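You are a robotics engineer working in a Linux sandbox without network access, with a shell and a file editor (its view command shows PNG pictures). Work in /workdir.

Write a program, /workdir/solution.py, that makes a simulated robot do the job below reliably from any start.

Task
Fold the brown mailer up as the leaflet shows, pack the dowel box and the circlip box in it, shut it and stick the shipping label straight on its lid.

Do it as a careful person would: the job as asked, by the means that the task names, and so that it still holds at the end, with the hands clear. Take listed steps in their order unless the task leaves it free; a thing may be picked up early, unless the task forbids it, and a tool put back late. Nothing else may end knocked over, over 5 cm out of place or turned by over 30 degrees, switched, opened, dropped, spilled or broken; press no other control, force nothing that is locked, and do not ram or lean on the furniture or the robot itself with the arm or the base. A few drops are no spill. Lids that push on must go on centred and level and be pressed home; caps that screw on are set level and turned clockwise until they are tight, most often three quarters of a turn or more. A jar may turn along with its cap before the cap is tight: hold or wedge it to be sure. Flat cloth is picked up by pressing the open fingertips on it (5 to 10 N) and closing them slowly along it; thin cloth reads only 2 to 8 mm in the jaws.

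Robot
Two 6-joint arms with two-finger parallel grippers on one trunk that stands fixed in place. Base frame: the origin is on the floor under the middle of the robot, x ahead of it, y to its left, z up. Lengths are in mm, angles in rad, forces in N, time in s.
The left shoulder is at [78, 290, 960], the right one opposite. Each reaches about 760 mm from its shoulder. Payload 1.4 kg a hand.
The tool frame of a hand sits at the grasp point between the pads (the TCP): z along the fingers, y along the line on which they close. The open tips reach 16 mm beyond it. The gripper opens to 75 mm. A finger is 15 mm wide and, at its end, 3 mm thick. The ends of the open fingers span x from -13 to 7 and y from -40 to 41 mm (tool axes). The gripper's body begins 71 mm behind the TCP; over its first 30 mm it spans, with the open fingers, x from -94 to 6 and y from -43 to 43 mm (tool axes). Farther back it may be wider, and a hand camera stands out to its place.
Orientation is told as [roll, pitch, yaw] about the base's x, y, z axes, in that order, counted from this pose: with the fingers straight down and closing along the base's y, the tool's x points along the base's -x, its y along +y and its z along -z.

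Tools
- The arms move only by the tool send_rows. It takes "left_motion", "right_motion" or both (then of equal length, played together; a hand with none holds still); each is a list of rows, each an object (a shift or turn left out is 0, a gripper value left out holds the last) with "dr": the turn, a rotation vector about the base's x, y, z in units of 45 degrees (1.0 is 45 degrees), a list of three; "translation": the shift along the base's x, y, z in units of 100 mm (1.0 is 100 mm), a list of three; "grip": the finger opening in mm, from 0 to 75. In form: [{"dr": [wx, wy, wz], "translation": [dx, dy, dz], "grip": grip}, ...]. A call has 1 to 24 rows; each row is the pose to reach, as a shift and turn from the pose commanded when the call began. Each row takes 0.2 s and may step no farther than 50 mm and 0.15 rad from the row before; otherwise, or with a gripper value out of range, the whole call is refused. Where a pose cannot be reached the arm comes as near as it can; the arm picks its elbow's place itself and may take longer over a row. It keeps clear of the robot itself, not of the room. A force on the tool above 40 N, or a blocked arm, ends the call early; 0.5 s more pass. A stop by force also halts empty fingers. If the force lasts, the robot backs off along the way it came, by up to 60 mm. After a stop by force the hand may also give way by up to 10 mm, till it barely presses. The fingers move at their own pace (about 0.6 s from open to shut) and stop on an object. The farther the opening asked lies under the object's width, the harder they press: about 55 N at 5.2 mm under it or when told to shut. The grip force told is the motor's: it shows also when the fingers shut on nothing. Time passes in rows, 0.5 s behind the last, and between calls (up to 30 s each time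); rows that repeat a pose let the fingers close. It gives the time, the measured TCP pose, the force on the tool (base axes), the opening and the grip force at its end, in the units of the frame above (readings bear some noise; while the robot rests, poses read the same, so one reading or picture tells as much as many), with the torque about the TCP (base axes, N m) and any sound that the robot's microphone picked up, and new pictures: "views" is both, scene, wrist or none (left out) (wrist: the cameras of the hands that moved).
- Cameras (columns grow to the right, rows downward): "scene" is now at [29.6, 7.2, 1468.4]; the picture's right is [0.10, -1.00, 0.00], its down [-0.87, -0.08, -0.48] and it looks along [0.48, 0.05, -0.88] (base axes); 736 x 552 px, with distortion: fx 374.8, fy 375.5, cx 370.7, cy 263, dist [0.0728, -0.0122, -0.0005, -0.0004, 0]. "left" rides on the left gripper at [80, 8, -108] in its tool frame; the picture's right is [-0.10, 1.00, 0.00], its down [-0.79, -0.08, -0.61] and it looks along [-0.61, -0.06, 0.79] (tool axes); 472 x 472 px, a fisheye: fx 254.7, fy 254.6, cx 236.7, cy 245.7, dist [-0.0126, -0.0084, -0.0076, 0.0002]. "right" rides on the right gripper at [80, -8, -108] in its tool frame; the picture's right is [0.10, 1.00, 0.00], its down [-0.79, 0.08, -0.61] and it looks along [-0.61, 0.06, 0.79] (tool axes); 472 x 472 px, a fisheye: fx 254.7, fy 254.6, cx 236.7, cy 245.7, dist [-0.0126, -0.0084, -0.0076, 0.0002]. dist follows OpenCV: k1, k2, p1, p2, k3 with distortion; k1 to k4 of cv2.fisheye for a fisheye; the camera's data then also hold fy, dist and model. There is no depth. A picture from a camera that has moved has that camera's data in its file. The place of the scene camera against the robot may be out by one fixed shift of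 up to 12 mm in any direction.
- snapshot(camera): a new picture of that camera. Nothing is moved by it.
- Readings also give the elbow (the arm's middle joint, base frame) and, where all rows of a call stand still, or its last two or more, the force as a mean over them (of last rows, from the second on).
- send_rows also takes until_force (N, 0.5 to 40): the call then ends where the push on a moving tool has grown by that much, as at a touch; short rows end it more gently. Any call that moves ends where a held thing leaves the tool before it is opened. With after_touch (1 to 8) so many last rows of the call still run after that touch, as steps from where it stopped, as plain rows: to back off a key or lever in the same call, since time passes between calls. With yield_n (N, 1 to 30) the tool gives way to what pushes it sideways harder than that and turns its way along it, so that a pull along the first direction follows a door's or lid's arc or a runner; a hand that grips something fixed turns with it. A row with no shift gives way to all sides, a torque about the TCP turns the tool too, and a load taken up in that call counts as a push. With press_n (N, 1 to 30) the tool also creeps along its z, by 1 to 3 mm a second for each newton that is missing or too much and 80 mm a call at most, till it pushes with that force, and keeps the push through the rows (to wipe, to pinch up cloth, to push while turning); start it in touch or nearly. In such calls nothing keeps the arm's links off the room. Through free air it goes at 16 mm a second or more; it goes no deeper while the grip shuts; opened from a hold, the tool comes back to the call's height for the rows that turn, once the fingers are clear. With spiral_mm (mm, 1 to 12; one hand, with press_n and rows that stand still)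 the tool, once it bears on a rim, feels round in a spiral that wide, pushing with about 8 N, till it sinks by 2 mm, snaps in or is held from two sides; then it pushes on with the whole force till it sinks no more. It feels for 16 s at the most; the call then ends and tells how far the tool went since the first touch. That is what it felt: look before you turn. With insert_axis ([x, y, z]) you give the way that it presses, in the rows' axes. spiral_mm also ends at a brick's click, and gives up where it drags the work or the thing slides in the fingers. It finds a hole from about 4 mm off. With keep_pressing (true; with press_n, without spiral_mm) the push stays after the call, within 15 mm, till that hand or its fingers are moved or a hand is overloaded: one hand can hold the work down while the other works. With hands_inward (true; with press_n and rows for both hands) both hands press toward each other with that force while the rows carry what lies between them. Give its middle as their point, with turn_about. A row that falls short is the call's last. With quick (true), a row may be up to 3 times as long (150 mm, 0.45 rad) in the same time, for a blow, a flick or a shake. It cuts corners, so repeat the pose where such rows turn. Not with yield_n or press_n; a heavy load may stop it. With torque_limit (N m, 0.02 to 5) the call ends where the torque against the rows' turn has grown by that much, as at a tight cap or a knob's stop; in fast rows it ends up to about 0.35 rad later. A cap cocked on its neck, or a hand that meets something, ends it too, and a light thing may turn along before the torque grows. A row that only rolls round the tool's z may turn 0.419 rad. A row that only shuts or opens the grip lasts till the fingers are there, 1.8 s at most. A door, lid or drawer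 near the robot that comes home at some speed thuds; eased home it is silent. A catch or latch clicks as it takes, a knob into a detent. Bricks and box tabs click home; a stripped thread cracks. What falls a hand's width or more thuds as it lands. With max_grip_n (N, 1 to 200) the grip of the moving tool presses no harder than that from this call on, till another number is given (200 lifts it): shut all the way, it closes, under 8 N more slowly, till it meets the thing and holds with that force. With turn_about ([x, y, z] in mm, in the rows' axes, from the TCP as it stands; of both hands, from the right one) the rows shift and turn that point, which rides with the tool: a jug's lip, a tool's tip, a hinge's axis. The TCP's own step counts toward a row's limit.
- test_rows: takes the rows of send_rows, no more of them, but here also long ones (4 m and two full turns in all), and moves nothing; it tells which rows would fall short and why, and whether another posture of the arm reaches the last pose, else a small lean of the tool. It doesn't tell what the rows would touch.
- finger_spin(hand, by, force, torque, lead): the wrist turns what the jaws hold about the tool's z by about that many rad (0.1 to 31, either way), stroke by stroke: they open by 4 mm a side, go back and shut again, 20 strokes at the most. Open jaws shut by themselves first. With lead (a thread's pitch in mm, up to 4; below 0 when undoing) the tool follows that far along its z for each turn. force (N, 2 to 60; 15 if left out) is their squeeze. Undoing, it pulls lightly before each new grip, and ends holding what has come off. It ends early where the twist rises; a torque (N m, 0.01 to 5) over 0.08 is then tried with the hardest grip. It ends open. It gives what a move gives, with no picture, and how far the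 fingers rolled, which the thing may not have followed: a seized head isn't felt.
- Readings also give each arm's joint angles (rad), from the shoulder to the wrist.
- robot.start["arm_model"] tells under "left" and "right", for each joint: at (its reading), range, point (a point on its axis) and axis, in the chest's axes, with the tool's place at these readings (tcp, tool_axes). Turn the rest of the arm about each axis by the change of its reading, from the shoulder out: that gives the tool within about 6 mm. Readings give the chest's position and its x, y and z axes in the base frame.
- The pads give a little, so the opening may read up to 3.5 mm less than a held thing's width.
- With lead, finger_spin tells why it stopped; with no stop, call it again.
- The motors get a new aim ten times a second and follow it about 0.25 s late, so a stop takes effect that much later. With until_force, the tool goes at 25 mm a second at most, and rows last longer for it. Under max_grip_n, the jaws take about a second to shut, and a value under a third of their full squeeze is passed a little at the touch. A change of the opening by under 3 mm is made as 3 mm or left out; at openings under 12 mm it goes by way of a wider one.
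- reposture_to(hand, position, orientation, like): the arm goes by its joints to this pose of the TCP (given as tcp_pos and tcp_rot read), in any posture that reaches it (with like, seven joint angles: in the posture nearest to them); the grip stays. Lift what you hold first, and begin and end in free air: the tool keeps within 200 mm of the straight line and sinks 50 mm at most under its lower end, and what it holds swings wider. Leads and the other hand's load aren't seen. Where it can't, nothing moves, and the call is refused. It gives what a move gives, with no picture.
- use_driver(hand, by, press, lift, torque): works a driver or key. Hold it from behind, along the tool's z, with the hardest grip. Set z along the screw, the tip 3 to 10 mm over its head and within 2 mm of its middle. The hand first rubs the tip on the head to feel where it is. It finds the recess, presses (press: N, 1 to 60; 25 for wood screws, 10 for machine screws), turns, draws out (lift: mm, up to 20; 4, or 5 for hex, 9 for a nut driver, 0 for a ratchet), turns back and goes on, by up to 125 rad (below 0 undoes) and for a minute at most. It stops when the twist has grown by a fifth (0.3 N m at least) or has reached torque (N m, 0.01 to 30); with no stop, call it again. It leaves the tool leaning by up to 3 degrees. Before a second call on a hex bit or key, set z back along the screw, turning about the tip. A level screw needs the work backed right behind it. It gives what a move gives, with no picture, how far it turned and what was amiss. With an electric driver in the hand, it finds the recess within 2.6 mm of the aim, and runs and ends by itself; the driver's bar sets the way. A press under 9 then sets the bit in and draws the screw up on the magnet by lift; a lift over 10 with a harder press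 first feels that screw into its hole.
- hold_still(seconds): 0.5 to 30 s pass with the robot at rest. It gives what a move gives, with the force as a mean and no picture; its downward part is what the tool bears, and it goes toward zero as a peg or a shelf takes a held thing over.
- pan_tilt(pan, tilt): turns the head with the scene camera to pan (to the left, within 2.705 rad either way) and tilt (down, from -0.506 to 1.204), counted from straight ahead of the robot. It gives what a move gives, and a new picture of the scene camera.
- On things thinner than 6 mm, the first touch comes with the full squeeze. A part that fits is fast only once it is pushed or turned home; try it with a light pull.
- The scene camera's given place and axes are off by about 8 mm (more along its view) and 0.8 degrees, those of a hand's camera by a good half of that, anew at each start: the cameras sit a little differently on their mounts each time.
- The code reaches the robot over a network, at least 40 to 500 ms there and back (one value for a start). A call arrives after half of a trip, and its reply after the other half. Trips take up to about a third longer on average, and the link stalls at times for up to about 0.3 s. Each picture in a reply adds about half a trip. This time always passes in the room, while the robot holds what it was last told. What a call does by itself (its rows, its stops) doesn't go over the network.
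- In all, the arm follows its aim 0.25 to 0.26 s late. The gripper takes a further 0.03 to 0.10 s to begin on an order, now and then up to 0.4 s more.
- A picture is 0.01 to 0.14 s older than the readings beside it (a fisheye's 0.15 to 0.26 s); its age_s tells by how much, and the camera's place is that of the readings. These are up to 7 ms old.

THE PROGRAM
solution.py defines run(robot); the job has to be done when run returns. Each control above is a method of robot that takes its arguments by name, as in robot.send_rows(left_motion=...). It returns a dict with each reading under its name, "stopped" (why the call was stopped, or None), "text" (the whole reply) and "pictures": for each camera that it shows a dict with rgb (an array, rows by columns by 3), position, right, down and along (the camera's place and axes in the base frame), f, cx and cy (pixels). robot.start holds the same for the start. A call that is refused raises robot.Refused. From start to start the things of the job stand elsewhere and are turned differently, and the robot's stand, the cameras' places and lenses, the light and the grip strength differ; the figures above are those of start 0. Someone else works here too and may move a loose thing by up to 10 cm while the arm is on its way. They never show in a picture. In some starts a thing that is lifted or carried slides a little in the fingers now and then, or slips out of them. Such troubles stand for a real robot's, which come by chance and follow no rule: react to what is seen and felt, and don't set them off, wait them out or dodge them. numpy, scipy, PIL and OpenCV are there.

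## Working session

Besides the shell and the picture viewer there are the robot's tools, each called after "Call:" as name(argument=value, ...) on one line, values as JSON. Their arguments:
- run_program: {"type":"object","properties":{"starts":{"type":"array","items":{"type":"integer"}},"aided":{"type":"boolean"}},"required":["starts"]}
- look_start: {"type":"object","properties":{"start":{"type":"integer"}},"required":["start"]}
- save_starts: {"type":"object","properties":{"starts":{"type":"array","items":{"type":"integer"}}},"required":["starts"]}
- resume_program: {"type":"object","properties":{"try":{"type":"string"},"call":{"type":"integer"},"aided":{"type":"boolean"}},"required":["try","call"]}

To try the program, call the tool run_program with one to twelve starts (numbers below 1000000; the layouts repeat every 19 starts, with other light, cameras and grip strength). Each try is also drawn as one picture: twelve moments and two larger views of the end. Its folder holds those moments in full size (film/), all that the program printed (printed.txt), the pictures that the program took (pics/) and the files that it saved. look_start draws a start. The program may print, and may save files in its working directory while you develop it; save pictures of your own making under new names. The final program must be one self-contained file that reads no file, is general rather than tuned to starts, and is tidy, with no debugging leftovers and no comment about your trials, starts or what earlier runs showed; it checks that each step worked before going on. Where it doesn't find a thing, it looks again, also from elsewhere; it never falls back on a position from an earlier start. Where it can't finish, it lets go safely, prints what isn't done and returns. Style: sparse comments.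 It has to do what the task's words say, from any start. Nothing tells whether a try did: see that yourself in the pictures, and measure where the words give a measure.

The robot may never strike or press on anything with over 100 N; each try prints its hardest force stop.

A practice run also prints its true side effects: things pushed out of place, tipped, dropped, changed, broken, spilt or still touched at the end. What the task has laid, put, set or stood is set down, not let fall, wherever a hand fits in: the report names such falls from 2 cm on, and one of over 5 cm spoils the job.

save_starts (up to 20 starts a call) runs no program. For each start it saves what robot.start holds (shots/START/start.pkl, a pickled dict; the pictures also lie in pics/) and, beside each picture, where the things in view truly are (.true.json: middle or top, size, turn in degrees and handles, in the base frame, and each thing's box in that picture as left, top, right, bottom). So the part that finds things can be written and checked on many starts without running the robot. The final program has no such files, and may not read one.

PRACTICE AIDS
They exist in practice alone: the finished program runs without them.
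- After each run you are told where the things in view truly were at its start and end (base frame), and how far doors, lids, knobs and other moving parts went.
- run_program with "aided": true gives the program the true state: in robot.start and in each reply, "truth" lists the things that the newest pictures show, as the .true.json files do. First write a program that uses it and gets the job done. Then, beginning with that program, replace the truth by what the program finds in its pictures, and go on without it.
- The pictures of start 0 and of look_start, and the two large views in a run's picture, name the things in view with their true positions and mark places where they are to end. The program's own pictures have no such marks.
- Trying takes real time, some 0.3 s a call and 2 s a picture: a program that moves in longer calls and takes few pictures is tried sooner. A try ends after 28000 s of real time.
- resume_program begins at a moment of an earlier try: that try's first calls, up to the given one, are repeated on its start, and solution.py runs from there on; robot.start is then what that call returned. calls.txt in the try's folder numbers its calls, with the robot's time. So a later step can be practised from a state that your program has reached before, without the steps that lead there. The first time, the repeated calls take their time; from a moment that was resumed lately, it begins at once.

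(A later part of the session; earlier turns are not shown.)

```bash
cd /workdir && cat dev/steps.py
```

```text
from arm import *
import time
V='none'
def drag(d,G,pts,f=6,gain=1.45):
    F0=d.F; c=np.mean([pts[h] for h in pts],0)
    a=logR(G[:3,:3]@F0[:3,:3].T)[2]*gain; p0=tf(F0,c); p1=p0+(tf(G,c)-p0)*gain; n=int(abs(a)/.1)+1
    at=lambda h,t:p0+(p1-p0)*t+rz(a*t)@(tf(F0,pts[h])-p0)
    P=lambda h,t,z,F=None:d.aim(h,pose(at(h,t)+[0,0,z],-50*SIDE[h],-20)@T_(None,-CA),F,CA)
    u=lambda h,t:(lambda v:v/(np.linalg.norm(v)+1e-9))(at(h,t+.01)-at(h,t))
    d.go(**{h:[P(h,0,40),P(h,0,10)] for h in pts},grip=0)
    d.go(**{h:[P(h,0,-2),P(h,0,0,vec(0,0,-f))]+[P(h,t,0,u(h,t)*f*.5+[0,0,-f]) for t in np.linspace(0,1,n+1)]+[P(h,1,0,vec(0,0,-1)),P(h,1,25)] for h in pts},step=[5,8]+[14]*(n+3)); d.rep('dragged')
    if type(d.robot).__name__=='Fake': d.robot.tr[0].update(centre=G[:3,3],yaw=np.degrees(np.arctan2(G[1,0],G[0,0])))
    d.truth(None)
def press(d,h,p,ori,f,at=CA):
    p=np.array(p,float)
    d.go(**{h:[d.W(h,p-[0,0,2],ori,at),d.W(h,p,ori,at,[0,0,-f*.55])]},step=[5,12],hold=1)
    J=jac(h,joints(d.r,h))[2]/1000
    if type(d.robot).__name__!='Fake': p=p+[0,0,(d.r[h+'_force'][2]-f*.55)*(J*J/KP).sum()*1000]
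    d.H[h]=(p,ori,at,f); d.go(**{h:held(d,h)},step=15,hold=1); d.rep(f'hold {p[2]:.1f}',h,at)
def held(d,h,F=(0,0,0)):
    p,ori,at,f=d.H[h]; return d.W(h,p,ori,at,vec(*F)-[0,0,f])
def hold(d,h,p,ori,f=20,g=0,z=830):
    d.go(**{h:d.route(h,d.W(h,vec(*p)+[0,0,12],ori,CA),z)},grip=g); press(d,h,p,ori,f)
def release(d,h,up=30):
    p,ori,at,f=d.H.pop(h); d.go(**{h:[d.W(h,p,ori,at),d.W(h,p+[0,0,up],ori,at)]},step=20)
def wrap(body):
    def run(robot):
        d=Arms(robot); t=time.time()
        try: body(d)
        finally: d.save(); print('real',round(time.time()-t))
    return run
def hook(d,h,E,U,N,yaw,s,a0,g=30,f=7,dn=8,p0=16,p1=-18,z=830):
    """E(a) edge point, U(a) outward, N(a) fold direction. Returns at, ori."""
    B=vec(-13,-g/2*s,13); ori=(yaw+7*s,p0,12*s); e=E(0); out=U(0)
    d.go(**{h:d.route(h,d.W(h,e+out*7+[0,0,12],ori,B),z)},grip=g)
    d.go(**{h:[d.W(h,e+out*7-[0,0,1],ori,B),d.W(h,e+out*7,ori,B,[0,0,-dn*.85])]},step=[5,7])
    F0=-out*f; P=[(e,F0*.5+[0,0,-dn]),(e,F0+[0,0,-dn]),(e,F0+[0,0,-dn*.85]),(e,F0+[0,0,-dn*.4])]+[(E(a0*t),-U(a0*t)*f+N(a0*t)*t) for t in(.1,.35,.65,1)]
    d.go(**{h:[d.W(h,p,ori,B,F) for p,F in P]},step=20,views=V); d.rep('pick',h,B)
    p,F=P[-1]; O=[(yaw+7*s-5*s*t,p0+(p1-p0)*t,(12+4*t)*s) for t in(.2,.4,.6,.8,1)]+[(yaw-4*s,p1,16*s),(yaw-9*s,p1,16*s)]
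    d.go(**{h:[d.W(h,p,o,B,F) for o in O]},step=20,views=V); d.rep('walk',h,B)
    return vec(7,-g/2*s,7),O[-1]
NF=lambda a:vec(0,sind(a),cosd(a)); UF=lambda a:vec(0,-cosd(a),sind(a))
NB=lambda a:vec(0,-sind(a),cosd(a)); UB=lambda a:vec(0,cosd(a),sind(a))
def pad(g,s=1): return vec(7,-g/2*s,16)
def tilt_floor(d):
    h='left'; X=-52; E=lambda a,r=168.5:vec(X,54,0)+UF(a)*r; g=30
    if 'right' not in d.H: hold(d,'right',(15,92,3),(88,-33,18),18)
    at,ori=hook(d,h,E,UF,NF,-90,1,6.5)
    for aa in((10,14,18,22,28,36),(44,52,60,70,80,92)):
        d.go(left=[d.W(h,E(a)-[0,0,np.clip((a-30)*.3,0,13)],(-99+9*t,-18-14*t,16-12*t),at,-UF(a)*np.interp(a,(10,25,50,80),(6,4,3,0))+NF(a)*2) for a in aa for t in [np.clip((a-28)/42,0,1)]],step=20,hold=1); d.rep('up',h,at)
        if d.A.get('bw',9)<5: return 1
    p=E(92)-[0,0,22]; ori=(-90,-32,0)
    d.go(left=[d.W(h,p,ori,pad(g)) for g in(30,15,3)],grip=[30,15,0],hold=3); d.rep('grip',h,CA)
def lower_floor(d):
    h='left'; X=-52; ori=(-90,-32,0)
    release(d,'right',25); d.go(right=[d.W('right',(170,110,130),(80,-25,0),CA),d.W('right',(270,20,150),(70,-20,0),CA)])
    G=lambda a:vec(X,54,1.5)+UF(a)*108+[0,0,41]
    for aa in((80,70,60,50),(40,30,20,10,3,0)):
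        d.go(left=[d.W(h,G(a),ori,CA,[0,0,-np.interp(a,(0,30,70,90),(3,3,5,2))]) for a in aa],step=12,hold=1); d.rep('down',h,CA)
def flat_front(d):
    h='left'; X=-52; d.truth(None); at=pad(30)
    hold(d,'right',(62,32,3),(85,-33,12),20,z=860)
    d.go(left=[d.W(h,vec(X,-55.5,44),(-90,-30,0),pad(g)) for g in(3,16,30)],grip=[3,16,30],hold=1)
    P=lambda a,r=42:vec(X,-54,1.5)+UF(a)*r-NF(a)*2; O=lambda a:(-90,-30,np.clip((a-90)*.5,0,15))
    d.go(left=[d.W(h,P(a),O(a),at,NF(a)*n) for a,n in((90,3),(105,4.5),(120,5.5),(135,6.5))],step=15,hold=1); d.rep('over',h,at)
    d.go(left=[d.W(h,P(a),O(a),at,F) for a,F in((145,(0,4.5,-9)),(152,(0,4.5,-15)))],step=8,hold=2); d.rep('over',h,at)
    d.note(d.robot.hold_still(seconds=6)); d.rep('dwell',h,at)
    d.go(left=[d.W(h,P(a),O(a),at,NF(a)*f) for a,f in((135,4),(115,2),(95,0))],step=25); d.rep('front')
    d.truth(None); p=vec(X,-57,42); o=(-90,-30,4)
    d.go(left=[d.W(h,p,o,pad(g)) for g in(30,15,3)],grip=[30,15,0],hold=3)
    d.H[h]=(p,o,CA,10); d.go(left=held(d,h),step=8); d.rep('L holds',h,CA)
    release(d,'right')
def flat_back(d):
    h='right'; d.truth(None); X=76; r=86
    def G(a,b): return vec(X,54,1.5)+UB(a)*61+UB(b)*r
    def O(b,p=-50):
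        R=rx(np.radians(b-90))@rz(np.pi)@ry(np.radians(p)); y,p,r=np.degrees(Rot.from_matrix(rz(-np.pi/2)@R).as_euler('ZYX')); return y,p,r
    Z=vec(0,0,0); out=lambda b:vec(1,0,0)*sind(50)+UB(b)*cosd(50)
    d.go(right=[d.W(h,(150,20,90),(85,-33,0),CA),d.W(h,G(37,37)+out(42)*70+[25,0,0],O(42),Z),d.W(h,G(37,37),O(42),Z)],grip=[0,70,70],hold=1,views='wrist'); d.rep('at lid',h,Z)
    d.go(right=[d.W(h,G(42,42),O(42),Z)]*2,grip=[30,0],hold=4); d.rep('gripped',h,Z)
    for aa in(((55,55,-3,-1.5),(70,70,-3,-3),(85,85,-2.5,-5),(97,97,-1.5,-7)),((110,98,-3.5,-13),(125,96,-1,-16)),((138,94,1,-16),),((149,92,2,-20),)):
        d.go(right=[d.W(h,G(a,b),O(b),Z,[0,y,z]) for a,b,y,z in aa],step=12,hold=1); d.rep(f'back {G(*aa[-1][:2])}',h,Z)
    d.note(d.robot.hold_still(seconds=6)); d.rep('dwell',h,Z)
    d.go(right=[d.W(h,G(a,b),O(b),Z,[0,0,-f]) for a,b,f in((140,90,10),(120,80,6),(100,68,3),(88,60,2))],step=12,hold=1); d.rep('returned',h,Z)
    d.go(right=[d.W(h,G(88,60),O(60),Z)]*2+[d.W(h,G(88,60)+out(60)*70+[25,0,0],O(60),Z)],grip=[20,60,60],step=25,views='scene'); d.rep('free')
TC=vec(-3,0,15)
def eo(s,t,u,v,z,dl,p,lean): return vec(s*u,-t*v,z),(s*(90-t*dl),p,-s*t*lean)
def ear(d,s,t,dwell=3):
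    h='right' if s>0 else 'left'
    def W(w,e=None,f=0): return d.W(h,*eo(s,t,*w),TC,None if e is None else vec(-s*sind(e),-t*cosd(e),0)*f)
    if t<0: A=[W((175,-25,70,0,-30,10)),W((165,-70,24,0,-30,8)),W((145,-86,20,0,-30,5)),W((124,-84,18,0,-30,3))]; B=[W((124,-55,16,0,-30,0),20,1),W((122,-35,14,0,-30,0),50,1)]
    else: A=[W((155,-60,95,0,-33,25)),W((140,-78,58,0,-33,25)),W((128,-86,32,0,-33,25))]; B=[W((126,-68,32,0,-33,20),5,1),W((123,-53,25,0,-35,5),25,1),W((120,-36,15,0,-33,-3),50,1)]
    d.go(**{h:A},grip=0,step=30); d.rep('before',h,TC)
    d.go(**{h:B},step=14); d.rep('ear 50',h,TC)
    d.go(**{h:[W((112,-22,13,-10,-30,0),75,1),W((92,-19,12,-20,-33,12),100,1)]},step=14); d.rep('ear 100',h,TC)
    d.go(**{h:[W((76,-19,12,-25,-33,22),120,1),W((64,-25,12,-25,-33,22),135,1.5),W((57,-30,12,-25,-33,22),145,1.5)]},step=14,hold=1); d.rep('ear end',h,TC)
    d.note(d.robot.hold_still(seconds=dwell)); d.rep('dwell',h,TC)
    d.go(**{h:[W((72,-19,13,-22,-33,20)),W((95,-16,13,-20,-33,15)),W((125,-10,16,-10,-33,10)),W((135,-10,80,0,-30,10))]},step=25); d.rep('left')
def carry(d,h,x,y,a):
    p,o,at,f=d.H[h]; F0=d.F; F1=T_(rz(np.radians(a)),[x,y,740]); w=logR(F1[:3,:3]@F0[:3,:3].T); P=[]
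    for t in np.linspace(0,1,6):
        d.F=T_(rv(w*t)@F0[:3,:3],F0[:3,3]+(F1[:3,3]-F0[:3,3])*t); P.append(d.W(h,p,o,at,[0,0,-1.5]))
    d.go(**{h:P+[held(d,h)]},step=12,hold=1); d.rep('carried',h,at)
    if type(d.robot).__name__=='Fake': d.robot.tr[0].update(centre=F1[:3,3],yaw=a)
def gripwall(d,s,X,pit=-30,f=10,roll=-4):
    h='right' if s>0 else 'left'; p=vec(X*s,-55+roll*.7,42); o=(90*s,pit,roll*s)
    d.go(**{h:[d.W(h,p+[0,0,45],o,CA),d.W(h,p,o,CA)]},grip=30,step=25); d.go(**{h:[d.W(h,p,o,CA)]},grip=0,hold=3)
    d.H[h]=(p,o,CA,f); d.go(**{h:held(d,h)},step=8); d.rep('wall held',h,CA)
def unstraddle(d,h):
    p,o,at,f=d.H.pop(h); d.go(**{h:[d.W(h,p,o,at),d.W(h,p+[0,0,12],o,at),d.W(h,p+[0,0,85],o,at)]},grip=[58,40,40],step=22)
def unwall(d,h):
    p,o,at,f=d.H.pop(h); d.go(**{h:[d.W(h,p,o,at)]*2+[d.W(h,p+[0,0,40],o,at)]},grip=[10,24,24],step=20)
def straddle(d,s,X=35,pit=-33):
    h='right' if s>0 else 'left'; o=(90*s,pit,0)
    d.go(**{h:[d.W(h,(X*s,0,85),o,CA),d.W(h,(X*s,0,40),o,CA),d.W(h,(X*s,0,14),o,CA)]},grip=[40,50,58],step=25); press(d,h,(X*s,0,3),o,20)
def eul(R): return tuple(np.degrees(Rot.from_matrix(R).as_euler('ZYX')))
def so(roll,pit=-20): return eul(rx(np.radians(roll))@ry(np.radians(pit)))
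def raise_side(d,s):
    h='right' if s>0 else 'left'; o=OTHER[h]; g=36; Y=8
    U=lambda a:vec(s*cosd(a),0,sind(a)); N=lambda a:vec(-s*sind(a),0,cosd(a)); E=lambda a,r=127.5:vec(88*s,Y,0)+U(a)*r
    d.go(**{o:held(d,o,(2*s,0,0))})
    hook(d,h,E,U,N,0,s,8.5,g=g,f=6,z=850); at=pad(g,s)
    P=lambda X,z,r,f:d.W(h,(X*s,-10,z),so(r*s),at,(-f*s,0,f*.2))
    d.go(**{h:[P(209,13,22,5),P(205,17,30,4),P(198,22,35,3),P(188,27,35,3),P(178,30,35,3)]},step=10,hold=1); d.rep('curl',h,at)
    G=lambda a,b,F=None:d.W(h,vec(88*s,-10,1.5)+U(a)*61.5+U((a+b)/2)*6.5+U(b)*30,so((90-b)*s),CA,F)
    d.go(**{h:[G(8,55)]},grip=0,step=6,hold=3); d.rep('grip',h,CA)
    for aa in(((20,58),(35,64),(50,72)),((65,80),(80,88),(92,96))):
        d.go(**{h:[G(a,b,N(a)*3.5) for a,b in aa]},step=12,hold=1); d.rep('up',h,CA)
    d.go(**{o:held(d,o)})
def roll_in(d,s):
    h='right' if s>0 else 'left'; o=OTHER[h]
    U=lambda a:vec(s*cosd(a),0,sind(a)); N=lambda a:vec(-s*sind(a),0,cosd(a))
    G=lambda a,b,F=None,r=30:d.W(h,vec(88*s,-10,1.5)+U(a)*61.5+U((a+b)/2)*6.5+U(b)*r,so((90-b)*s),CA,F)
    d.go(**{h:[G(75,85),G(58,72)]},step=14); d.go(**{h:[G(58,72),G(58,72),G(58,72,r=80)]},grip=[10,30,30],step=20); d.rep('let go',h,CA)
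    def I(X,z,r,g,F=None): return d.W(h,(X*s,-10,z),so(r*s),pad(g,-s),F)
    d.go(**{h:[I(185,128,25,62),I(182,80,25,62)]},grip=62,step=25); d.rep('behind',h,pad(62,-s))
    d.go(**{h:[I(X,z,25,62,N(b)*f) for X,z,b,f in((155,88,70,.5),(125,99,85,1),(95,104,105,1.5),(66,98,130,2.5))]},step=14,hold=1); d.rep('over',h,pad(62,-s))
    d.go(**{h:[I(50,84,20,60,N(155)*3),I(42,66,12,54,N(175)*3)]},grip=[60,54],step=8,hold=1); d.rep('flat',h,pad(54,-s))
    for pp in(((15,6),(30,2),(45,0)),((60,0),(75,0))):
        X=[80-43*cosd(p) for p,r in pp]
        d.go(**{h:[I(x,63-43*sind(p),r,91-x,(0,0,-2*cosd(p))) for x,(p,r) in zip(X,pp)]},grip=[91-x for x in X],step=7,hold=1); d.rep('down',h,CA)
    d.go(**{h:[d.W(h,(84.75*s,-10,17),so(0),CA)]},grip=0,step=4,hold=4); d.rep('squeezed',h,CA); d.snap('scene')

def gripears(d,s):
    h='right' if s>0 else 'left'; o=so(0,-20); P=lambda X,z:d.W(h,(X*s,-10,z),o,CA)
    d.go(**{h:[P(110,100),P(92,75),P(92,28)]},grip=50,step=25); d.rep('over ears',h,CA)
    d.go(**{h:[P(86,28)]},grip=0,hold=5,max_grip_n=4); d.rep('light',h,CA)
    d.go(**{h:[P(85,12)]},step=3,hold=1); d.rep('slid',h,CA)
    d.go(**{h:[P(85,12)]},grip=0,hold=3,max_grip_n=200); d.rep('firm',h,CA)
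    p=tf(inv(d.F)@d.now(h),CA); d.H[h]=(vec(85*s,-10,p[2] if type(d.robot).__name__!='Fake' else 12),o,CA,15); d.go(**{h:held(d,h)},step=6,hold=1); d.rep('ears held',h,CA)
def upright(d,s,a0=76):
    h='right' if s>0 else 'left'
    def G(a,X=87,up=0): return d.W(h,vec(X*s,54,1.5+up)+rx(np.radians(a-90))@vec(0,-42,20),so(0,-28-(a-92)),CA)
    d.go(**{h:[G(a0,100,75),G(a0,90,50),G(a0,90)]},grip=40,step=25)
    d.go(**{h:[G(a0)]},grip=0,hold=3); d.rep('ear gripped',h,CA)
    d.go(**{h:[G(85,85),G(94,84)]},step=3,hold=2); d.rep('upright',h,CA)
    d.go(**{h:[G(94,84),G(94,84),G(94,86,70)]},grip=[10,30,30],step=20); d.rep('let go',h,CA)
def LG(s,a,b,X=76,r=86): return vec(X*s,54,1.5)+UB(a)*61+UB(b)*r
def LOR(s,b,p=-50): return eul(rz(-np.pi/2)@rx(np.radians(b-90))@rz(np.pi if s>0 else 0)@ry(np.radians(p)))
def griplid(d,s,a0,b0,a1=91,b1=62,f=6,p=-55):
    h='right' if s>0 else 'left'; Z=vec(0,0,0); out=vec(s,0,0)*sind(-p)+UB(b0)*cosd(p)
    d.go(**{h:[d.W(h,(170*s,20,120),(90*s,-33,0),CA),d.W(h,LG(s,a0,b0)+out*45+[45*s,0,0],LOR(s,b0,p),Z),d.W(h,LG(s,a0,b0),LOR(s,b0,p),Z)]},grip=[30,60,60],hold=1); d.rep('at lid',h,Z)
    d.go(**{h:[d.W(h,LG(s,a0,b0),LOR(s,b0,p),Z)]*2},grip=[30,0],hold=3); d.rep('gripped',h,Z)
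    at=tf(inv(inv(d.F)@d.place(LG(s,a1,b1),LOR(s,b1,p),Z)),LG(s,a1,b1,r=0))
    d.H[h]=(LG(s,a1,b1,r=0),LOR(s,b1,p),at,f); d.go(**{h:held(d,h,(0,-1.5,0))},step=6,hold=2); d.rep('lid held',h,at)
def BE(s,a,X=105,r=38,pit=-42): return vec(X*s,54,1.5)+UB(a)*r-NB(a)*3, eul(rx(np.radians(a-90))@rz(np.pi/2*s)@ry(np.radians(pit)))
def holdside(d,s,f=12):
    h='right' if s>0 else 'left'; p=vec(85*s,-12,35); o=so(0,-20)
    d.go(**{h:d.route(h,d.W(h,p+[0,0,55],o,CA),850)},grip=36); d.go(**{h:[d.W(h,p,o,CA)]},step=20); d.go(**{h:[d.W(h,p,o,CA)]},grip=0,hold=3)
    d.H[h]=(p,o,CA,f); d.go(**{h:held(d,h)},step=8); d.rep('side held',h,CA)
def roll2(d,s):
    h='right' if s>0 else 'left'
    U=lambda a:vec(s*cosd(a),0,sind(a)); N=lambda a:vec(-s*sind(a),0,cosd(a))
    G=lambda a,b,F=None,r=30:d.W(h,vec(88*s,-10,1.5)+U(a)*61.5+U((a+b)/2)*6.5+U(b)*r,so((90-b)*s),CA,F)
    d.go(**{h:[G(75,85),G(58,72)]},step=14); d.go(**{h:[G(58,72),G(58,72),G(58,72,r=80)]},grip=[10,30,30],step=20); d.rep('let go',h,CA)
    def I(X,z,r,g,F=None,Y=-10,p=-20): return d.W(h,(X*s,Y,z),so(r*s,p),pad(g,-s),F)
    d.go(**{h:[I(185,128,25,62),I(182,80,25,62)]},grip=62,step=25); d.rep('behind',h,pad(62,-s))
    d.go(**{h:[I(X,z,25,62,N(b)*f) for X,z,b,f in((155,88,70,.5),(125,99,85,1),(95,104,105,1.5),(66,98,130,2.5))]},step=14,hold=1); d.rep('over',h,pad(62,-s))
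    d.go(**{h:[I(50,84,20,60,N(155)*3),I(42,66,12,54,N(175)*3)]},grip=[60,54],step=8,hold=1); d.rep('flat',h,pad(54,-s))
    P=((40,52,6,51,-5,-24),(46,40,0,47,2,-30),(56,33,-5,39,10,-38),(66,26,-5,29,20,-46))
    d.go(**{h:[I(X,z,r,g,None,Y,p) for X,z,r,g,Y,p in P]},grip=[p[3] for p in P],step=7,hold=1); d.rep('down',h,pad(29,-s))
    latch(d,s)
def latch(d,s):
    h='right' if s>0 else 'left'
    def I(z,F=None,X=84.75): return d.W(h,(X*s,20,z),so(-s,-46),CA,F)
    for k in range(3):
        d.go(**{h:[I(24)]},grip=0,step=6,hold=4); d.rep('squeezed',h,CA)
        d.go(**{h:[I(24)]},grip=8.8,hold=4); d.rep('eased',h,CA); print(d.r[h+'_grip_force'])
        for F in (10,16,22):
            d.go(**{h:[I(14,(0,0,-F))]},step=5,hold=1,redo=0); d.rep('slide',h,CA); print(d.r[h+'_grip_force'])
            ok='click' in d.r['text']
            if ok or d.r['stopped']: break
        z=tf(inv(d.F)@d.now(h),CA)[2]
        d.go(**{h:[I(z+2)]},step=12,redo=0)
        d.go(**{h:[I(z+4)]*2+[I(28)]},grip=20,step=20)
        if ok: break
    d.go(**{h:[d.W(h,(85*s,0,90),so(0,-35),CA)]},grip=26,step=20); d.rep('opened',h,CA)
import mail
BOX=dict(fw=90,bw=90,row=90,low=90,rwt=80,lwt=80,riw=99,liw=99,rfe=90,lfe=90,rbe=90,lbe=90)
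def onpanel(k,A,x,y,s,p):
    z=vec(-s*sind(p),-cosd(p),0); xx=vec(s*cosd(p),-sind(p),0)
    return mail.frames({**BOX,**A})[k]@T_(np.array([xx,np.cross(z,xx),z]).T,[x,y,1.5])@T_(None,-CA)
def wingT(s,lam,om,ahead=0,back=0,w=32,u=50,p=50):
    k='rlw' if s>0 else 'llw'; T=onpanel(k,{'lid':lam,k:om},s*(78+w),115+u,s,p); R=onpanel(k,{'lid':lam,k:om+ahead},0,0,s,p)[:3,:3]
    return T_(R,tf(T,CA))@T_(None,-CA-[0,0,back])
def tuckT(s,lam,th,ahead=0,back=0,X=-12,t=24,p=35):
    T=onpanel('tf',{'lid':lam,'tf':th},s*X,219.5+t,s,p); R=onpanel('tf',{'lid':lam,'tf':th+ahead},0,0,s,p)[:3,:3]
    return T_(R,tf(T,CA))@T_(None,-CA-[0,0,back])
# ---- lid stage: lid frame (X, u along lid, n inside normal)
def LP(lam,X,u,n): return vec(X,54,62.5)+vec(0,-sind(lam),cosd(lam))*u+vec(0,-cosd(lam),-sind(lam))*n
FLIP={1:1,-1:1}
def LO_(s,lam,p): return eul(ry(np.radians(-lam))@rz(np.pi/2*s*FLIP[s])@ry(np.radians(-p*FLIP[s])))
def fpad(s,g,k=1): return vec(7,k*s*FLIP[s]*g/2,16)
def grab_lid(d,s,l0=-30,lam=0,p=55,f=18):
    h='right' if s>0 else 'left'; W=lambda l,X,u,lo:d.W(h,LP(l,s*X,u,0),LO_(s,lo,p),CA)
    d.go(**{h:[W(l0+8,165,105,l0+20),W(l0+8,62,58,l0+20)]},grip=66,step=30); d.rep('at lid',h,CA)
    d.go(**{h:[W(l0+8,62,58,l0+20)]*2},grip=[30,0],hold=3); d.rep('gripped',h,CA)
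    hold_lid(d,s,lam,62,58,p,f)
def against(d,h,P=None,F=None):
    """holder's command, also bearing force F that the other hand applies at P"""
    p,o,at,f=d.H[h]; T=d.place(p,o,at); G=vec(0,-2,-f); M=np.cross(T[:3,:3]@at,d.F[:3,:3]@G)
    if P is not None: M=M+np.cross(tf(d.F,P)-T[:3,3],d.F[:3,:3]@-F); G=G-F
    return d.aim(h,T,d.F[:3,:3]@G,vec(0,0,0),M)
def hold_lid(d,s,lam,X,u,p,f,n=0):
    h='right' if s>0 else 'left'; o=LO_(s,lam,p); c=LP(lam,s*X*.6,0,0)
    at=tf(inv(inv(d.F)@d.place(LP(lam,s*X,u,n),o,CA)),c)
    d.H[h]=(c,o,at,f); d.go(**{h:against(d,h)},step=8,hold=1); d.rep('lid held',h,at)
def free_lid(d,s,lam=0,X=62,u=57,p=55,g=60):
    h='right' if s>0 else 'left'; d.H.pop(h); W=lambda X,u,n=0:d.W(h,LP(lam,s*X,u,n),LO_(s,lam,p),CA)
    d.go(**{h:[W(X,u)]},step=10); d.go(**{h:[W(X,u,6),W(X,u,14),W(165,u+40,10)]},grip=[20,g,g],step=25); d.rep('free',h,CA)
def wing(d,s,lam=0,p=55,r=38,u=56):
    h='right' if s>0 else 'left'; o=OTHER[h]; O=LO_(s,lam,p)
    P=lambda X,n:LP(lam,s*X,u,n); N=lambda om:LP(lam,-s*sind(om),0,cosd(om))-LP(lam,0,0,0)
    W=lambda X,n,g,F=None:d.W(h,P(X,n),O,fpad(s,g),F)
    def run(L,tag):
        d.go(**{h:[W(X,n,g,N(om)*f) for X,n,g,om,f in L],o:[against(d,o,P(X,n),N(om)*f*.8) for X,n,g,om,f in L]},grip=[l[2] for l in L],step=10); d.rep(tag,h,fpad(s,L[-1][2]))
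    g=52
    d.go(**{h:[W(173,10,g),W(158,-25,g),W(116,-22,g)]},grip=g,step=30); d.rep('behind wing',h,fpad(s,g))
    run([(116,-2,g,0,1),(114,12,g,20,3),(106,26,g,45,3.5)],'wing 45')
    run([(92,35,g,70,3.5),(76,37,50,95,3),(62,33,38,100,2.5)],'wing 120')
    run([(54,26,28,90,1.5),(51,16,18,90,0)],'wing 150')
    d.go(**{h:[d.W(h,P(51,1.5),O,CA)]},grip=0,step=6,hold=3); d.rep('pinched',h,CA)
    hold_lid(d,s,lam,51,u,p,18 if FLIP[s]>0 else 12,1.5)
def tuck(d,s,lam=0,p=42,X=15):
    h='right' if s>0 else 'left'; o=OTHER[h]; O=LO_(s,lam,p)
    P=lambda t,n,X=X:LP(lam,s*X,104.5+t,n); N=lambda th:LP(lam,0,-sind(th),cosd(th))-LP(lam,0,0,0)
    W=lambda t,n,g,F=None,X=X:d.W(h,P(t,n,X),O,fpad(s,g),F)
    def run(L,tag):
        d.go(**{h:[W(t,n,g,N(th)*f) for t,n,g,th,f in L],o:[against(d,o,P(t,n),N(th)*f*.55) for t,n,g,th,f in L]},grip=[l[2] for l in L],step=10); d.rep(tag,h,fpad(s,L[-1][2]))
    g=68
    d.go(**{h:[W(25,-15,g,X=130),W(30,-20,g,X=70),W(36,-18,g)]},grip=g,step=30); d.rep('behind tuck',h,fpad(s,g))
    run([(40,-4,g,0,1),(41,6,g,5,7),(39,15,g,20,8.5),(30,25,g,45,7.5)],'tuck 45')
    run([(14,33,g,75,7.5),(-2,36,g,92,7.5),(-17,35,g,95,7.5)],'tuck 116')
    run([(-20,33,50,95,7),(-22,31,35,95,6)],'tuck 125')
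def Vp(d,l,lo,b,p,ft=5,V=58,X=15,s=1):
    dl=l-V; a=b*cosd(lo-dl)/cosd(l-lo); g=b*sind(lo-dl)+a*sind(l-lo)+4
    F=(LP(l,0,0,1)-LP(l,0,0,0))*np.interp(l,(0,60),(2,3.5))*ft/5+vec(0,cosd(dl),sind(dl))*ft
    return d.W('right',LP(l,s*X,104.5-a,-1.5),LO_(s,lo,p),fpad(s,g,-1),F),g
def lid40(d,L=42):
    h='left'; R=[];H=[]
    for l in np.linspace(0,L,5)[1:]:
        R.append(Vp(d,l,l*.3,36-l*.06,42-l*.15,5-l*.05)); o=LO_(-1,l,50); c=LP(l,-30,0,0)
        at=tf(inv(inv(d.F)@d.place(LP(l,-51,66,1.5),o,CA)),c); H.append(d.W(h,c,o,at,(0,-1,-10)))
    d.go(right=[r[0] for r in R],left=H,grip=[r[1] for r in R],step=8,hold=1); d.rep('lid 40','right',fpad(1,R[-1][1],-1))
    d.H.pop(h); W=lambda X,u,n=0:d.W(h,LP(L,-X,u,n),LO_(-1,L,50),CA)
    d.go(left=[W(51,66,1.5)],step=10); d.go(left=[W(51,66,3),W(70,70,6),W(125,85,0),W(165,85,-30)],grip=[12,20,24,24],step=20); d.rep('free',h,CA)
def backstop(d,X=5):
    h='left'; o=LO_(-1,-12,42); p=vec(0,59,42)
    d.go(left=[d.W(h,(-190,40,150),(y,0,r),CA) for y,r in((60,-25),(0,-20),(-50,-5))]+[d.W(h,(-120,85,90),o,CA),d.W(h,p+[-30,26,15],o,CA),d.W(h,p+[0,20,0],o,CA)],grip=0); d.rep('behind',h,CA)
    d.H[h]=(p,o,CA,0)
def shut(d):
    h='right'; s=1; X=15
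    for L in([(44,14,33,35)],[(52,21,32,33),(58,26,30,32)],[(65,32,29,30),(73,38,27,30)]):
        L=[Vp(d,*l) for l in L]
        d.go(right=[l[0] for l in L],left=[held(d,'left',(0,-3,0))]*len(L),grip=[l[1] for l in L],step=7,hold=1); d.rep('V',h,fpad(s,L[-1][1],-1))
    R=lambda l,lo,g,f,u=80:d.W(h,LP(l,s*X*.5,u,-1.5),LO_(s,lo,30),fpad(s,g,-1),(0,0,-f))
    d.go(right=[R(76,30,44,3),R(82,18,50,4)],left=[held(d,'left',(0,0,0))]*2,grip=[44,50],step=6,hold=1); d.rep('down',h,fpad(s,50,-1))
    p,o,at,f=d.H.pop('left'); d.go(left=[d.W('left',p+[-20,20,10],o,at),d.W('left',(-190,70,110),o,at)],right=[R(75,18,50,0),R(55,10,50,0)],step=25); d.rep('let go')
    d.go(right=[R(60,0,0,0,85)],grip=0,hold=2); d.go(right=[R(88,0,0,0,85),R(90,0,0,6,85)],step=6,hold=1); d.rep('pressed',h,CA)
    d.go(right=[R(90,0,0,14,85)],step=8,hold=2); d.rep('pressed',h,CA)
    d.go(right=[R(90,0,0,0,85),R(60,0,0,0,85)],step=10,hold=1); d.rep('lifted',h,CA)
```

```bash
cd /workdir && cat dev/body.py dev/dry.py dev/flat.py dev/mail.py dev/pl.py dev/seen.py dev/lay.py show.py mont.py; cat shots/0/pics/*scene*.true.json | head -c 6000
```

```text
from kin import *
from scipy.spatial import ConvexHull, cKDTree
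def hullpts(V,step=6):
    V=np.array(V,float); out=[]
    for a,b,c in V[ConvexHull(V).simplices]:
        n=int(max(np.linalg.norm(a-b),np.linalg.norm(a-c),np.linalg.norm(b-c))/step)+1
        out+=[a+(b-a)*i/n+(c-a)*j/n for i in range(n+1) for j in range(n+1-i)]
    return np.unique(np.round(np.array(out)/2)*2,axis=0)
def boxp(x,y,z): return hullpts([(a,b,c) for a in x for b in y for c in z])
FING=np.vstack([hullpts([(7,0,16),(-13,0,13),(7,3,16),(-13,3,13),(7,0,-9),(6,9,-9),(-33,0,-9),(-33,5,-9)],3),hullpts([(7,0,-9),(6,9,-9),(-33,0,-9),(-33,5,-9),(6,0,-52),(6,28,-52),(-94,0,-50),(-94,12,-50),(-40,28,-52)],4),boxp((6,-94),(0,33),(-52,-71))])
def cyl(a,b,r,step=8):
    a,b=np.array(a,float),np.array(b,float); d=b-a; u=np.cross(d,[.3,.5,.8]); u/=np.linalg.norm(u); v=np.cross(d,u); v/=np.linalg.norm(v)
    th=np.arange(0,6.28,step/r); ring=np.outer(np.cos(th),u)*r+np.outer(np.sin(th),v)*r
    return np.vstack([ring+a+d*t for t in np.linspace(0,1,int(np.linalg.norm(d)/step)+2)]+[ring*k+e for k in(.1,.5) for e in(a,b)])
BODY=np.vstack([boxp((6,-94),(-43,43),(-71,-85)),cyl((-44,0,-80),(-44,0,-195),30),cyl((-14,0,-120),(80,0,-120),6),boxp((70,102),(-20,20),(-100,-136))])
def handpts(g): return np.vstack([FING+[0,g/2,0],FING*[1,-1,1]-[0,g/2,0],BODY])
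def cloud(h,T,g):
    q=ik(h,T); p,a,_=chain(h,q); x=a[4]
    return tf(T,handpts(g)),np.vstack([cyl(p[4]+x*30,p[4]+x*100,33),cyl(p[4]+x*60,p[3]+x*60,30),cyl(p[3]-a[3]*38,p[3]+a[3]*38,36),cyl(p[3],p[2]+(p[3]-p[2])*.1,36)])
def gap(A,B): return cKDTree(np.vstack(A)).query(np.vstack(B))[0].min()
# usage: dry.py [try call]  - kinematic dry run of solution.py
import sys,os,runpy; sys.path.insert(0,'/workdir/dev')
from arm import *
import body
class Refused(Exception): pass
class Fake:
    Refused=Refused
    def __init__(s):
        s.start=pickle.load(open('/workdir/shots/0/start.pkl','rb')); s.t=0; s.n=0
        s.tr=[dict(name='brown mailer',centre=[323,43,741],yaw=-91,tilt=0)]
        s.cmd={h:readT(s.start,h) for h in SIDE}; s.g={h:75 for h in SIDE}
        if len(sys.argv)>2:
            f=glob.glob(f'/workdir/runs/{sys.argv[1]}*/cmd.pkl')[0]
            k,s.cmd,s.n,F,*_=[x for x in pickle.load(open(f,'rb')) if x[2]==int(sys.argv[2])][0]
            s.tr[0].update(centre=[*F[:2,3],741],yaw=np.degrees(np.arctan2(F[1,0],F[0,0])))
            s.cmd=dict(s.cmd); s.start={**s.reply(),'left_joint angles':k[:7],'right_joint angles':k[7:14],'time_s':k[14]/.002}
        if os.environ.get('M'): x,y,a=map(float,os.environ['M'].split(',')); s.tr[0].update(centre=[x,y,741],yaw=a)
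        s.start['truth']=s.tr
    def reply(s):
        r=dict(stopped=None,text='',time_s=s.t,pictures={c:None for c in('scene','left','right')},truth=s.tr)
        for h,e in SIDE.items():
            T=s.cmd[h]; q=ik(h,T)
            if q is None: q=np.zeros(6)
            r.update({h+'_tcp_pos':T[:3,3],h+'_tcp_rot':Rot.from_matrix(T[:3,:3]@R0).as_euler('xyz'),h+'_force':np.zeros(3),h+'_moment':np.zeros(3),h+'_finger_gap':s.g[h],h+'_grip_force':0,h+'_joint angles':[-e*q[0],q[1],0,q[2],q[3],e*q[4]+np.pi/2,e*q[5]]})
        return r
    def snapshot(s,camera): s.n+=1; return s.reply()
    def hold_still(s,seconds): s.n+=1; return s.reply()
    def send_rows(s,left_motion=None,right_motion=None,**k):
        s.n+=1; C=dict(s.cmd); rows={h:m for h,m in(('left',left_motion),('right',right_motion)) if m}; N=len(next(iter(rows.values()))); s.t+=.2*N+.5; worst=99; low=999; plate=99
        for i in range(N):
            for h,m in rows.items():
                T=T_(rv(np.array(m[i]['dr'])*np.pi/4)@C[h][:3,:3],C[h][:3,3]+np.array(m[i]['translation'])*100); P=s.cmd[h]
                assert np.linalg.norm(T[:3,3]-P[:3,3])<=50 and np.linalg.norm(logR(T[:3,:3]@P[:3,:3].T))<=.15
                s.cmd[h]=T; s.g[h]=m[i].get('grip',s.g[h])
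                if margin(h,T)<0: print('DRY limit',s.n,i,h,None if ik(h,T) is None else np.degrees(ik(h,T)).round())
            if i%2==0 or i==N-1:
              try:
                cl={h:body.cloud(h,Arms.true(s,h,ik(h,s.cmd[h])),s.g[h]) for h in SIDE}; worst=min(worst,body.gap(cl['left'],cl['right']))
                for h in rows:
                    P=np.vstack(cl[h]); low=min(low,P[len(body.FING)*2:,2].min()-740)
                    plate=min(plate,np.hypot(np.maximum(P[:,0]-160,0),np.maximum(abs(P[:,2]-885)-8,0)).min())
              except TypeError: pass
        if worst<20 or low<15 or plate<25: print(f'DRY call {s.n}: hands gap {worst:.0f} body height {low:.0f} plate {plate:.0f}')
        return s.reply()
Fake.cal=pickle.load(open('/workdir/dev/cal0.pkl','rb'))
os.chdir('/tmp'); f=Fake()
if not os.environ.get('V'): Arms.rep=lambda *a,**k:None
runpy.run_path('/workdir/solution.py')['run'](f); print('dry ok',f.n,'calls',round(f.t),'s')
from kin import *
from scipy.optimize import least_squares
from scipy.ndimage import map_coordinates
EDGES=[[(10,-114.5),(85,-114.5)],[(85,-113.5),(110,-112.5),(135,-98),(135,-61.5)],[(137,-55.5),(149.5,-55.5)],[(150,-51),(215.5,-48.5)],[(215.5,-17),(215.5,0)],[(215.5,0),(215.5,17)],[(215.5,48.5),(150,51)],[(149.5,55.5),(137,55.5)],[(135,61.5),(135,98),(110,112.5),(94,113)],[(100,127),(115,143),(129.5,163),(129.5,195),(79,214)],[(74,222),(74,255),(68.5,267.5),(56,273),(0,273)]]
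def samples():
    P=[];N=[]
    for e in EDGES:
        e=np.array(e,float)
        for a,b in zip(e[:-1],e[1:]):
            L=np.linalg.norm(b-a); t=(b-a)/L; n=np.array([t[1],-t[0]])
            for s in np.linspace(3,L-3,max(2,int(L/4))):
                p=a+t*s; P+=[p,p*[-1,1]]; N+=[n,n*[-1,1]]
    z=np.zeros(len(P)); return np.c_[P,z+3],np.c_[N,z]
P,N=samples()
def fitflat(pic,T,rngs=(30,20,12,8,5,4)):
    im=pic['rgb'].astype(np.float32); card=cv2.GaussianBlur((im[...,0]-im[...,2]),(0,0),0.7); lum=cv2.GaussianBlur(im.mean(-1),(0,0),.7)
    for rng in rngs:
        low=((T[:3,3]-P)*N).sum(1)>0
        PP=P-np.outer(low,[0,0,0])
        s=np.linspace(-rng,rng,41)
        uv=proj(pic,PP[:,None]+N[:,None]*s[None,:,None],T); v=map_coordinates(card,[uv[...,1],uv[...,0]],order=1,cval=99)
        hi=v[:,:20].max(1); lo=v[:,20:].min(1)
        g=v[:,:-4]-v[:,4:]; k=g.argmax(1); ok=(hi>35)&(hi<98)&(lo<15)&(k>0)&(k<36)
        w=np.maximum(g-0.5*g.max(1)[:,None],0)*(abs(np.arange(37)-k[:,None])<9)+1e-9
        off=(w*s[2:-2]).sum(1)/w.sum(1)
        uv0=proj(pic,PP+N*off[:,None],T)
        t=proj(pic,PP+N*off[:,None]+np.cross(N,[0,0,1]),T)-uv0; n=np.c_[t[:,1],-t[:,0]]; n/=np.linalg.norm(n,axis=1)[:,None]
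        f=lambda x:(((proj(pic,PP,T@T_(rv(x[:3]),x[3:]))-uv0)*n).sum(1))[ok]
        r=least_squares(f,np.zeros(6),loss='cauchy',f_scale=rng/8,x_scale=[.01]*3+[2]*3)
        T=T@T_(rv(r.x[:3]),r.x[3:])
    return T,r.jac.T@r.jac,(abs(r.fun)<1).sum(),np.median(abs(r.fun))
from kin import *
from scipy.spatial import cKDTree
def sym(h): return h+[(-x,y) for x,y in h[::-1] if x]
PAN={'floor':(None,(0,0),(1,0),[(88,-54),(88,54),(-88,54),(-88,-54)]),
 'fw':('floor',(0,-54),(-1,0),sym([(0,-104.5),(7,-107.5),(10,-114.5),(85,-114.5),(85,-54)])),
 'bw':('floor',(0,54),(1,0),sym([(85,54),(85,115)])),
 'lid':('bw',(0,115),(1,0),sym([(78,115),(78,219.5)])),
 'tf':('lid',(0,219.5),(1,0),sym([(74,219.5),(74,255),(68.5,267.5),(56,273)]))}
EAR=[(85,57.5),(131,57.5),(135,61.5),(135,98),(110,112.5),(85,113.5)]
for c,s in(('r',1),('l',-1)):
    m=lambda P,t=1:[(x*s,y*t) for x,y in P]; ax=(0,-s)
    PAN[c+'ow']=('floor',(88*s,0),ax,m([(88,-55.5),(149.5,-55.5),(149.5,55.5),(88,55.5)]))
    PAN[c+'wt']=(c+'ow',(149.5*s,0),ax,m([(149.5,-51),(156,-51),(156,51),(149.5,51)]))
    PAN[c+'iw']=(c+'wt',(156*s,0),ax,m([(156,-51),(215.5,-48.5),(215.5,-38),(218.5,-37),(218.5,-20),(215.5,-19),(215.5,19),(218.5,20),(218.5,37),(215.5,38),(215.5,48.5),(156,51)]))
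    PAN[c+'fe']=('fw',(85*s,0),ax,m(EAR,-1)); PAN[c+'be']=('bw',(85*s,0),ax,m(EAR))
    PAN[c+'lw']=('lid',(78*s,0),ax,m([(78,117.5),(90,120.5),(100,127),(115,143),(129.5,163),(129.5,195),(78,214)]))
def frames(A):
    T={None:np.eye(4)}
    for k,(par,p,ax,_) in PAN.items():
        R=rv(np.array([*ax,0.])*np.radians(A.get(k,0))); p=np.array([*p,1.5]); T[k]=T[par]@T_(R,p-R@p)
    return T
def grid(P,step=3):
    P=np.array(P,np.float32); lo,hi=P.min(0),P.max(0)
    G=[(x,y) for x in np.arange(lo[0],hi[0],step) for y in np.arange(lo[1],hi[1],step) if cv2.pointPolygonTest(P,(float(x),float(y)),False)>0]
    for a,b in zip(P,np.roll(P,-1,0)): G+=[a+(b-a)*t for t in np.linspace(0,1,int(np.linalg.norm(b-a)/2)+2)]
    return np.c_[np.array(G),np.full(len(G),1.5)]
GR={k:grid(v[3]) for k,v in PAN.items()}
def clear(P,A,keys=None):
    T=frames(A); t=cKDTree(P)
    return {k:round(t.query(tf(T[k],GR[k]),distance_upper_bound=60)[0].min().clip(0,60)-1.5) for k in keys or PAN}
from arm import *
import body,itertools
class R: start=pickle.load(open('/workdir/shots/0/start.pkl','rb'))
d=Arms(R)
def at_(x,y,a): d.F=T_(rz(np.radians(a)),[x,y,740])
def cl(h,p,ori,at=CA,g=0):
    T=d.place(p,ori,at)
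    return (None if ik(h,T) is None else body.cloud(h,T,g)),np.degrees(margin(h,T))
def plate(c): P=np.vstack(c); return np.hypot(np.maximum(P[:,0]-160,0),np.maximum(abs(P[:,2]-885)-8,0)).min()
import sys; sys.path.insert(0,'/workdir/dev')
from arm import *
from flat import fitflat
class R: start=pickle.load(open('/workdir/shots/0/start.pkl','rb'))
d=Arms(R)
log=pickle.load(open(glob.glob(f'/workdir/runs/{sys.argv[1]}*/log.pkl')[0],'rb')); h=sys.argv[2]; at=np.array(eval(sys.argv[3]))
for l in log:
    r=l['r']
    if h not in r['pictures']: continue
    pic={k:(np.array(v,float) if isinstance(v,list) else v) for k,v in r['pictures'][h].items()}
    M=d.cal[h]['C']; F=l['F']
    T=d.true(h,joints(r,h))
    C,_,n,res=fitflat(pic,inv(F)@T@M)
    H=C@inv(M); N=inv(F)@T
    print(l['n'],n,round(res,2),'seen',tf(H,at),'read',tf(N,at),'cmd',tf(inv(F)@d.true(h,ik(h,l['cmd'][h])),at),'rot',np.degrees(logR(H[:3,:3]@N[:3,:3].T)),'q',np.degrees(joints(r,h)).round(),np.degrees(ik(h,l['cmd'][h])-joints(r,h)))
from geo import *
import glob
def layout(i):
    o={}
    for f in sorted(glob.glob(f'/workdir/shots/{i}/pics/*.true.json')):
        j=json.load(open(f))
        for t in (j if isinstance(j,list) else j.get('things',j.get('truth'))): o[t['name']]=t
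    return o
if __name__=='__main__':
    print(open(glob.glob('/workdir/shots/0/pics/*scene.true.json')[0]).read()[:700])
    for i in range(19):
        o=layout(i); print(i,' '.join(f"{k[:5]}({o[k]['centre'][0]:.0f},{o[k]['centre'][1]:.0f},{o[k]['yaw']:.0f})" for k in('brown mailer','dowel box','circlip box','shipping label') if k in o))
# show.py run cols scale [spec...]  spec = n or n+cam letter (s/l/r) [:x0,y0,x1,y1]; no spec = all
import sys,glob,pickle,cv2,numpy as np,os
if os.path.exists('v/a.png'): os.remove('v/a.png')
log=pickle.load(open(glob.glob(f'runs/{sys.argv[1]}*/log.pkl')[0],'rb')); cols,sc=int(sys.argv[2]),float(sys.argv[3])
P={f"{l['n']}{c[0]}":p['rgb'] for l in log for c,p in l['r']['pictures'].items()}; print(list(P))
ims=[]
for sp in sys.argv[4:] or P:
    k,*c=sp.split(':')
    for kk in ([k] if k in P else [x for x in P if x[:-1]==k or x[-1]==k]):
        im=P[kk][:,:,::-1]
        if c: a=list(map(int,c[0].split(','))); im=im[a[1]:a[3],a[0]:a[2]]
        elif kk[-1]=='s': im=im[30:400,130:602]
        else: im=im[:370]
        im=cv2.resize(im,None,fx=sc,fy=sc,interpolation=cv2.INTER_CUBIC if sc>1 else cv2.INTER_AREA); cv2.putText(im,kk,(4,16),0,.6,(0,255,255),2); ims.append(im)
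H=max(i.shape[0] for i in ims);W=max(i.shape[1] for i in ims); M=np.zeros(((len(ims)+cols-1)//cols*H,cols*W,3),np.uint8)
for k,i in enumerate(ims): M[k//cols*H:k//cols*H+i.shape[0],k%cols*W:k%cols*W+i.shape[1]]=i
cv2.imwrite('v/a.png',M)
import cv2,numpy as np,sys
# usage: mont.py out cols scale files...
out,cols,sc=sys.argv[1],int(sys.argv[2]),float(sys.argv[3])
import os
if os.path.exists(out): os.remove(out)
ims=[]
for f in sys.argv[4:]:
    crop=None
    if ':' in f: f,c=f.split(':'); crop=list(map(int,c.split(',')))
    im=cv2.imread(f)
    if crop: im=im[crop[1]:crop[3],crop[0]:crop[2]]
    im=cv2.resize(im,None,fx=sc,fy=sc,interpolation=cv2.INTER_CUBIC if sc>1 else cv2.INTER_AREA)
    cv2.putText(im,f.split('/')[-1][:-4],(4,14),0,0.5,(0,255,255),1)
    ims.append(im)
H=max(i.shape[0] for i in ims);W=max(i.shape[1] for i in ims)
rows=(len(ims)+cols-1)//cols
M=np.zeros((rows*H,cols*W,3),np.uint8)
for k,i in enumerate(ims): M[k//cols*H:k//cols*H+i.shape[0],k%cols*W:k%cols*W+i.shape[1]]=i
cv2.imwrite(out,M)
{"time_s": 0.0, "things": [{"name": "brown mailer", "centre": [323.0, 43.0, 741.0], "size": [176.0, 108.0, 3.0], "yaw": -91.0, "tilt": 0, "foot_top_z": [740.0, 743.0], "box": [318, 276, 409, 334]}, {"name": "dowel box", "centre": [564.0, -256.0, 748.0], "size": [85.0, 50.0, 17.0], "yaw": -102.0, "tilt": 0, "foot_top_z": [740.0, 757.0], "box": [482, 200, 525, 230]}, {"name": "brown mailer inside", "top": [327.0, 42.0, 743.0], "size": [132.0, 81.0], "yaw": -91.0}, {"name": "circlip box", "centre": [464.0, -216.0, 749.0], "size": [75.0, 45.0, 18.0], "yaw": -3.0, "tilt": 0, "foot_top_z": [740.0, 758.0], "box": [477, 233, 501, 270]}, {"name": "shipping label", "centre": [511.0, 326.0, 815.0], "size": [60.0, 80.0, 0.0], "yaw": -60.0, "tilt": 0, "foot_top_z": [815.0, 816.0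], "box": [221, 181, 249, 218]}, {"name": "brown mailer left outer wall", "centre": [325.0, 162.0, 741.0], "moves": "turns", "axis": [1.0, -0.02, 0.0], "pivot": [325.0, 131.0, 741.0], "now": -0.0, "shut_open": [90.0, 0.0], "box": [288, 274, 327, 326]}, {"name": "brown mailer left wall top", "centre": [326.0, 195.0, 741.0], "moves": "turns", "axis": [1.0, -0.02, 0.0], "pivot": [326.0, 192.0, 741.0], "now": 0.0, "shut_open": [90.0, 0.0], "box": [285, 274, 298, 321]}, {"name": "brown mailer left front ear", "centre": [242.0, 153.0, 741.0], "handles": [[246.0, 171.0, 741.0]], "moves": "turns", "axis": [1.0, -0.02, 0.0], "pivot": [239.0, 129.0, 741.0], "now": -0.0, "shut_open": [90.0, 0.0], "box": [291, 325, 320, 355]}, {"name": "brown mailer left inner wall", "centre": [326.0, 229.0, 741.0], "handles": [[327.0, 251.0, 741.0]], "moves": "turns", "axis": [1.0, -0.02, 0.0], "pivot": [326.0, 199.0, 741.0], "now": 0.0, "shut_open": [90.0, 0.0], "box": [256, 274, 294, 321]}, {"name": "brown mailer left back ear", "centre": [408.0, 150.0, 741.0], "handles": [[404.0, 168.0, 741.0]], "moves": "turns", "axis": [1.0, -0.02, 0.0], "pivot": [410.0, 126.0, 741.0], "now": 0.0, "shut_open": [90.0, 0.0], "box": [305, 252, 332, 275]}, {"name": "brown mailer front wall", "centre": [239.0, 44.0, 741.0], "moves": "turns", "axis": [0.02, 1.0, 0.0], "pivot": [269.0, 43.0, 741.0], "now": 0.0, "shut_open": [90.0, 0.0], "box": [314, 325, 405, 364]}, {"name": "brown mailer back wall", "centre": [408.0, 41.0, 741.0], "moves": "turns", "axis": [-0.02, -1.0, 0.0], "pivot": [377.0, 42.0, 741.0], "now": -0.0, "shut_open": [90.0, 0.0], "box": [328, 252, 409, 283]}, {"name": "brown mailer left lid wing", "centre": [493.0, 139.0, 741.0], "handles": [[504.0, 161.0, 741.0]], "moves": "turns", "axis": [1.0, -0.02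, 0.0], "pivot": [490.0, 117.0, 741.0], "now": 0.0, "shut_open": [90.0, 0.0], "box": [325, 216, 341, 252]}, {"name": "brown mailer lid", "centre": [491.0, 40.0, 741.0], "moves": "turns", "axis": [-0.02, -1.0, 0.0], "pivot": [438.0, 41.0, 741.0], "now": -0.0, "shut_open": [90.0, 0.0], "box": [335, 214, 408, 258]}, {"name": "brown mailer right front ear", "centre": [238.0, -65.0, 741.0], "handles": [[242.0, -83.0, 741.0]], "moves": "turns", "axis": [-1.0, 0.02, 0.0], "pivot": [236.0, -41.0, 741.0], "now": -0.0, "shut_open": [90.0, 0.0], "box": [403, 334, 431, 364]}, {"name": "brown mailer right outer wall", "centre": [321.0, -76.0, 741.0], "moves": "turns", "axis": [-1.0, 0.02, 0.0], "pivot": [322.0, -46.0, 741.0], "now": -0.0, "shut_open": [90.0, 0.0], "box": [407, 283, 439, 337]}]}
```

```bash
cd /workdir && ls runs/081_start0 runs/081_start0/pics && python show.py 081 2 1.5 197l 198l 199l 200s
```

```text
runs/081_start0:
calls.txt
cmd.pkl
film
film.png
log.pkl
pics
printed.txt
solution.py

runs/081_start0/pics:
253_scene.json
253_scene.png
257_left.json
257_left.png
259_left.json
259_left.png
261_left.json
261_left.png
262_scene.json
262_scene.png
['195l', '197l', '199l', '200s']
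```

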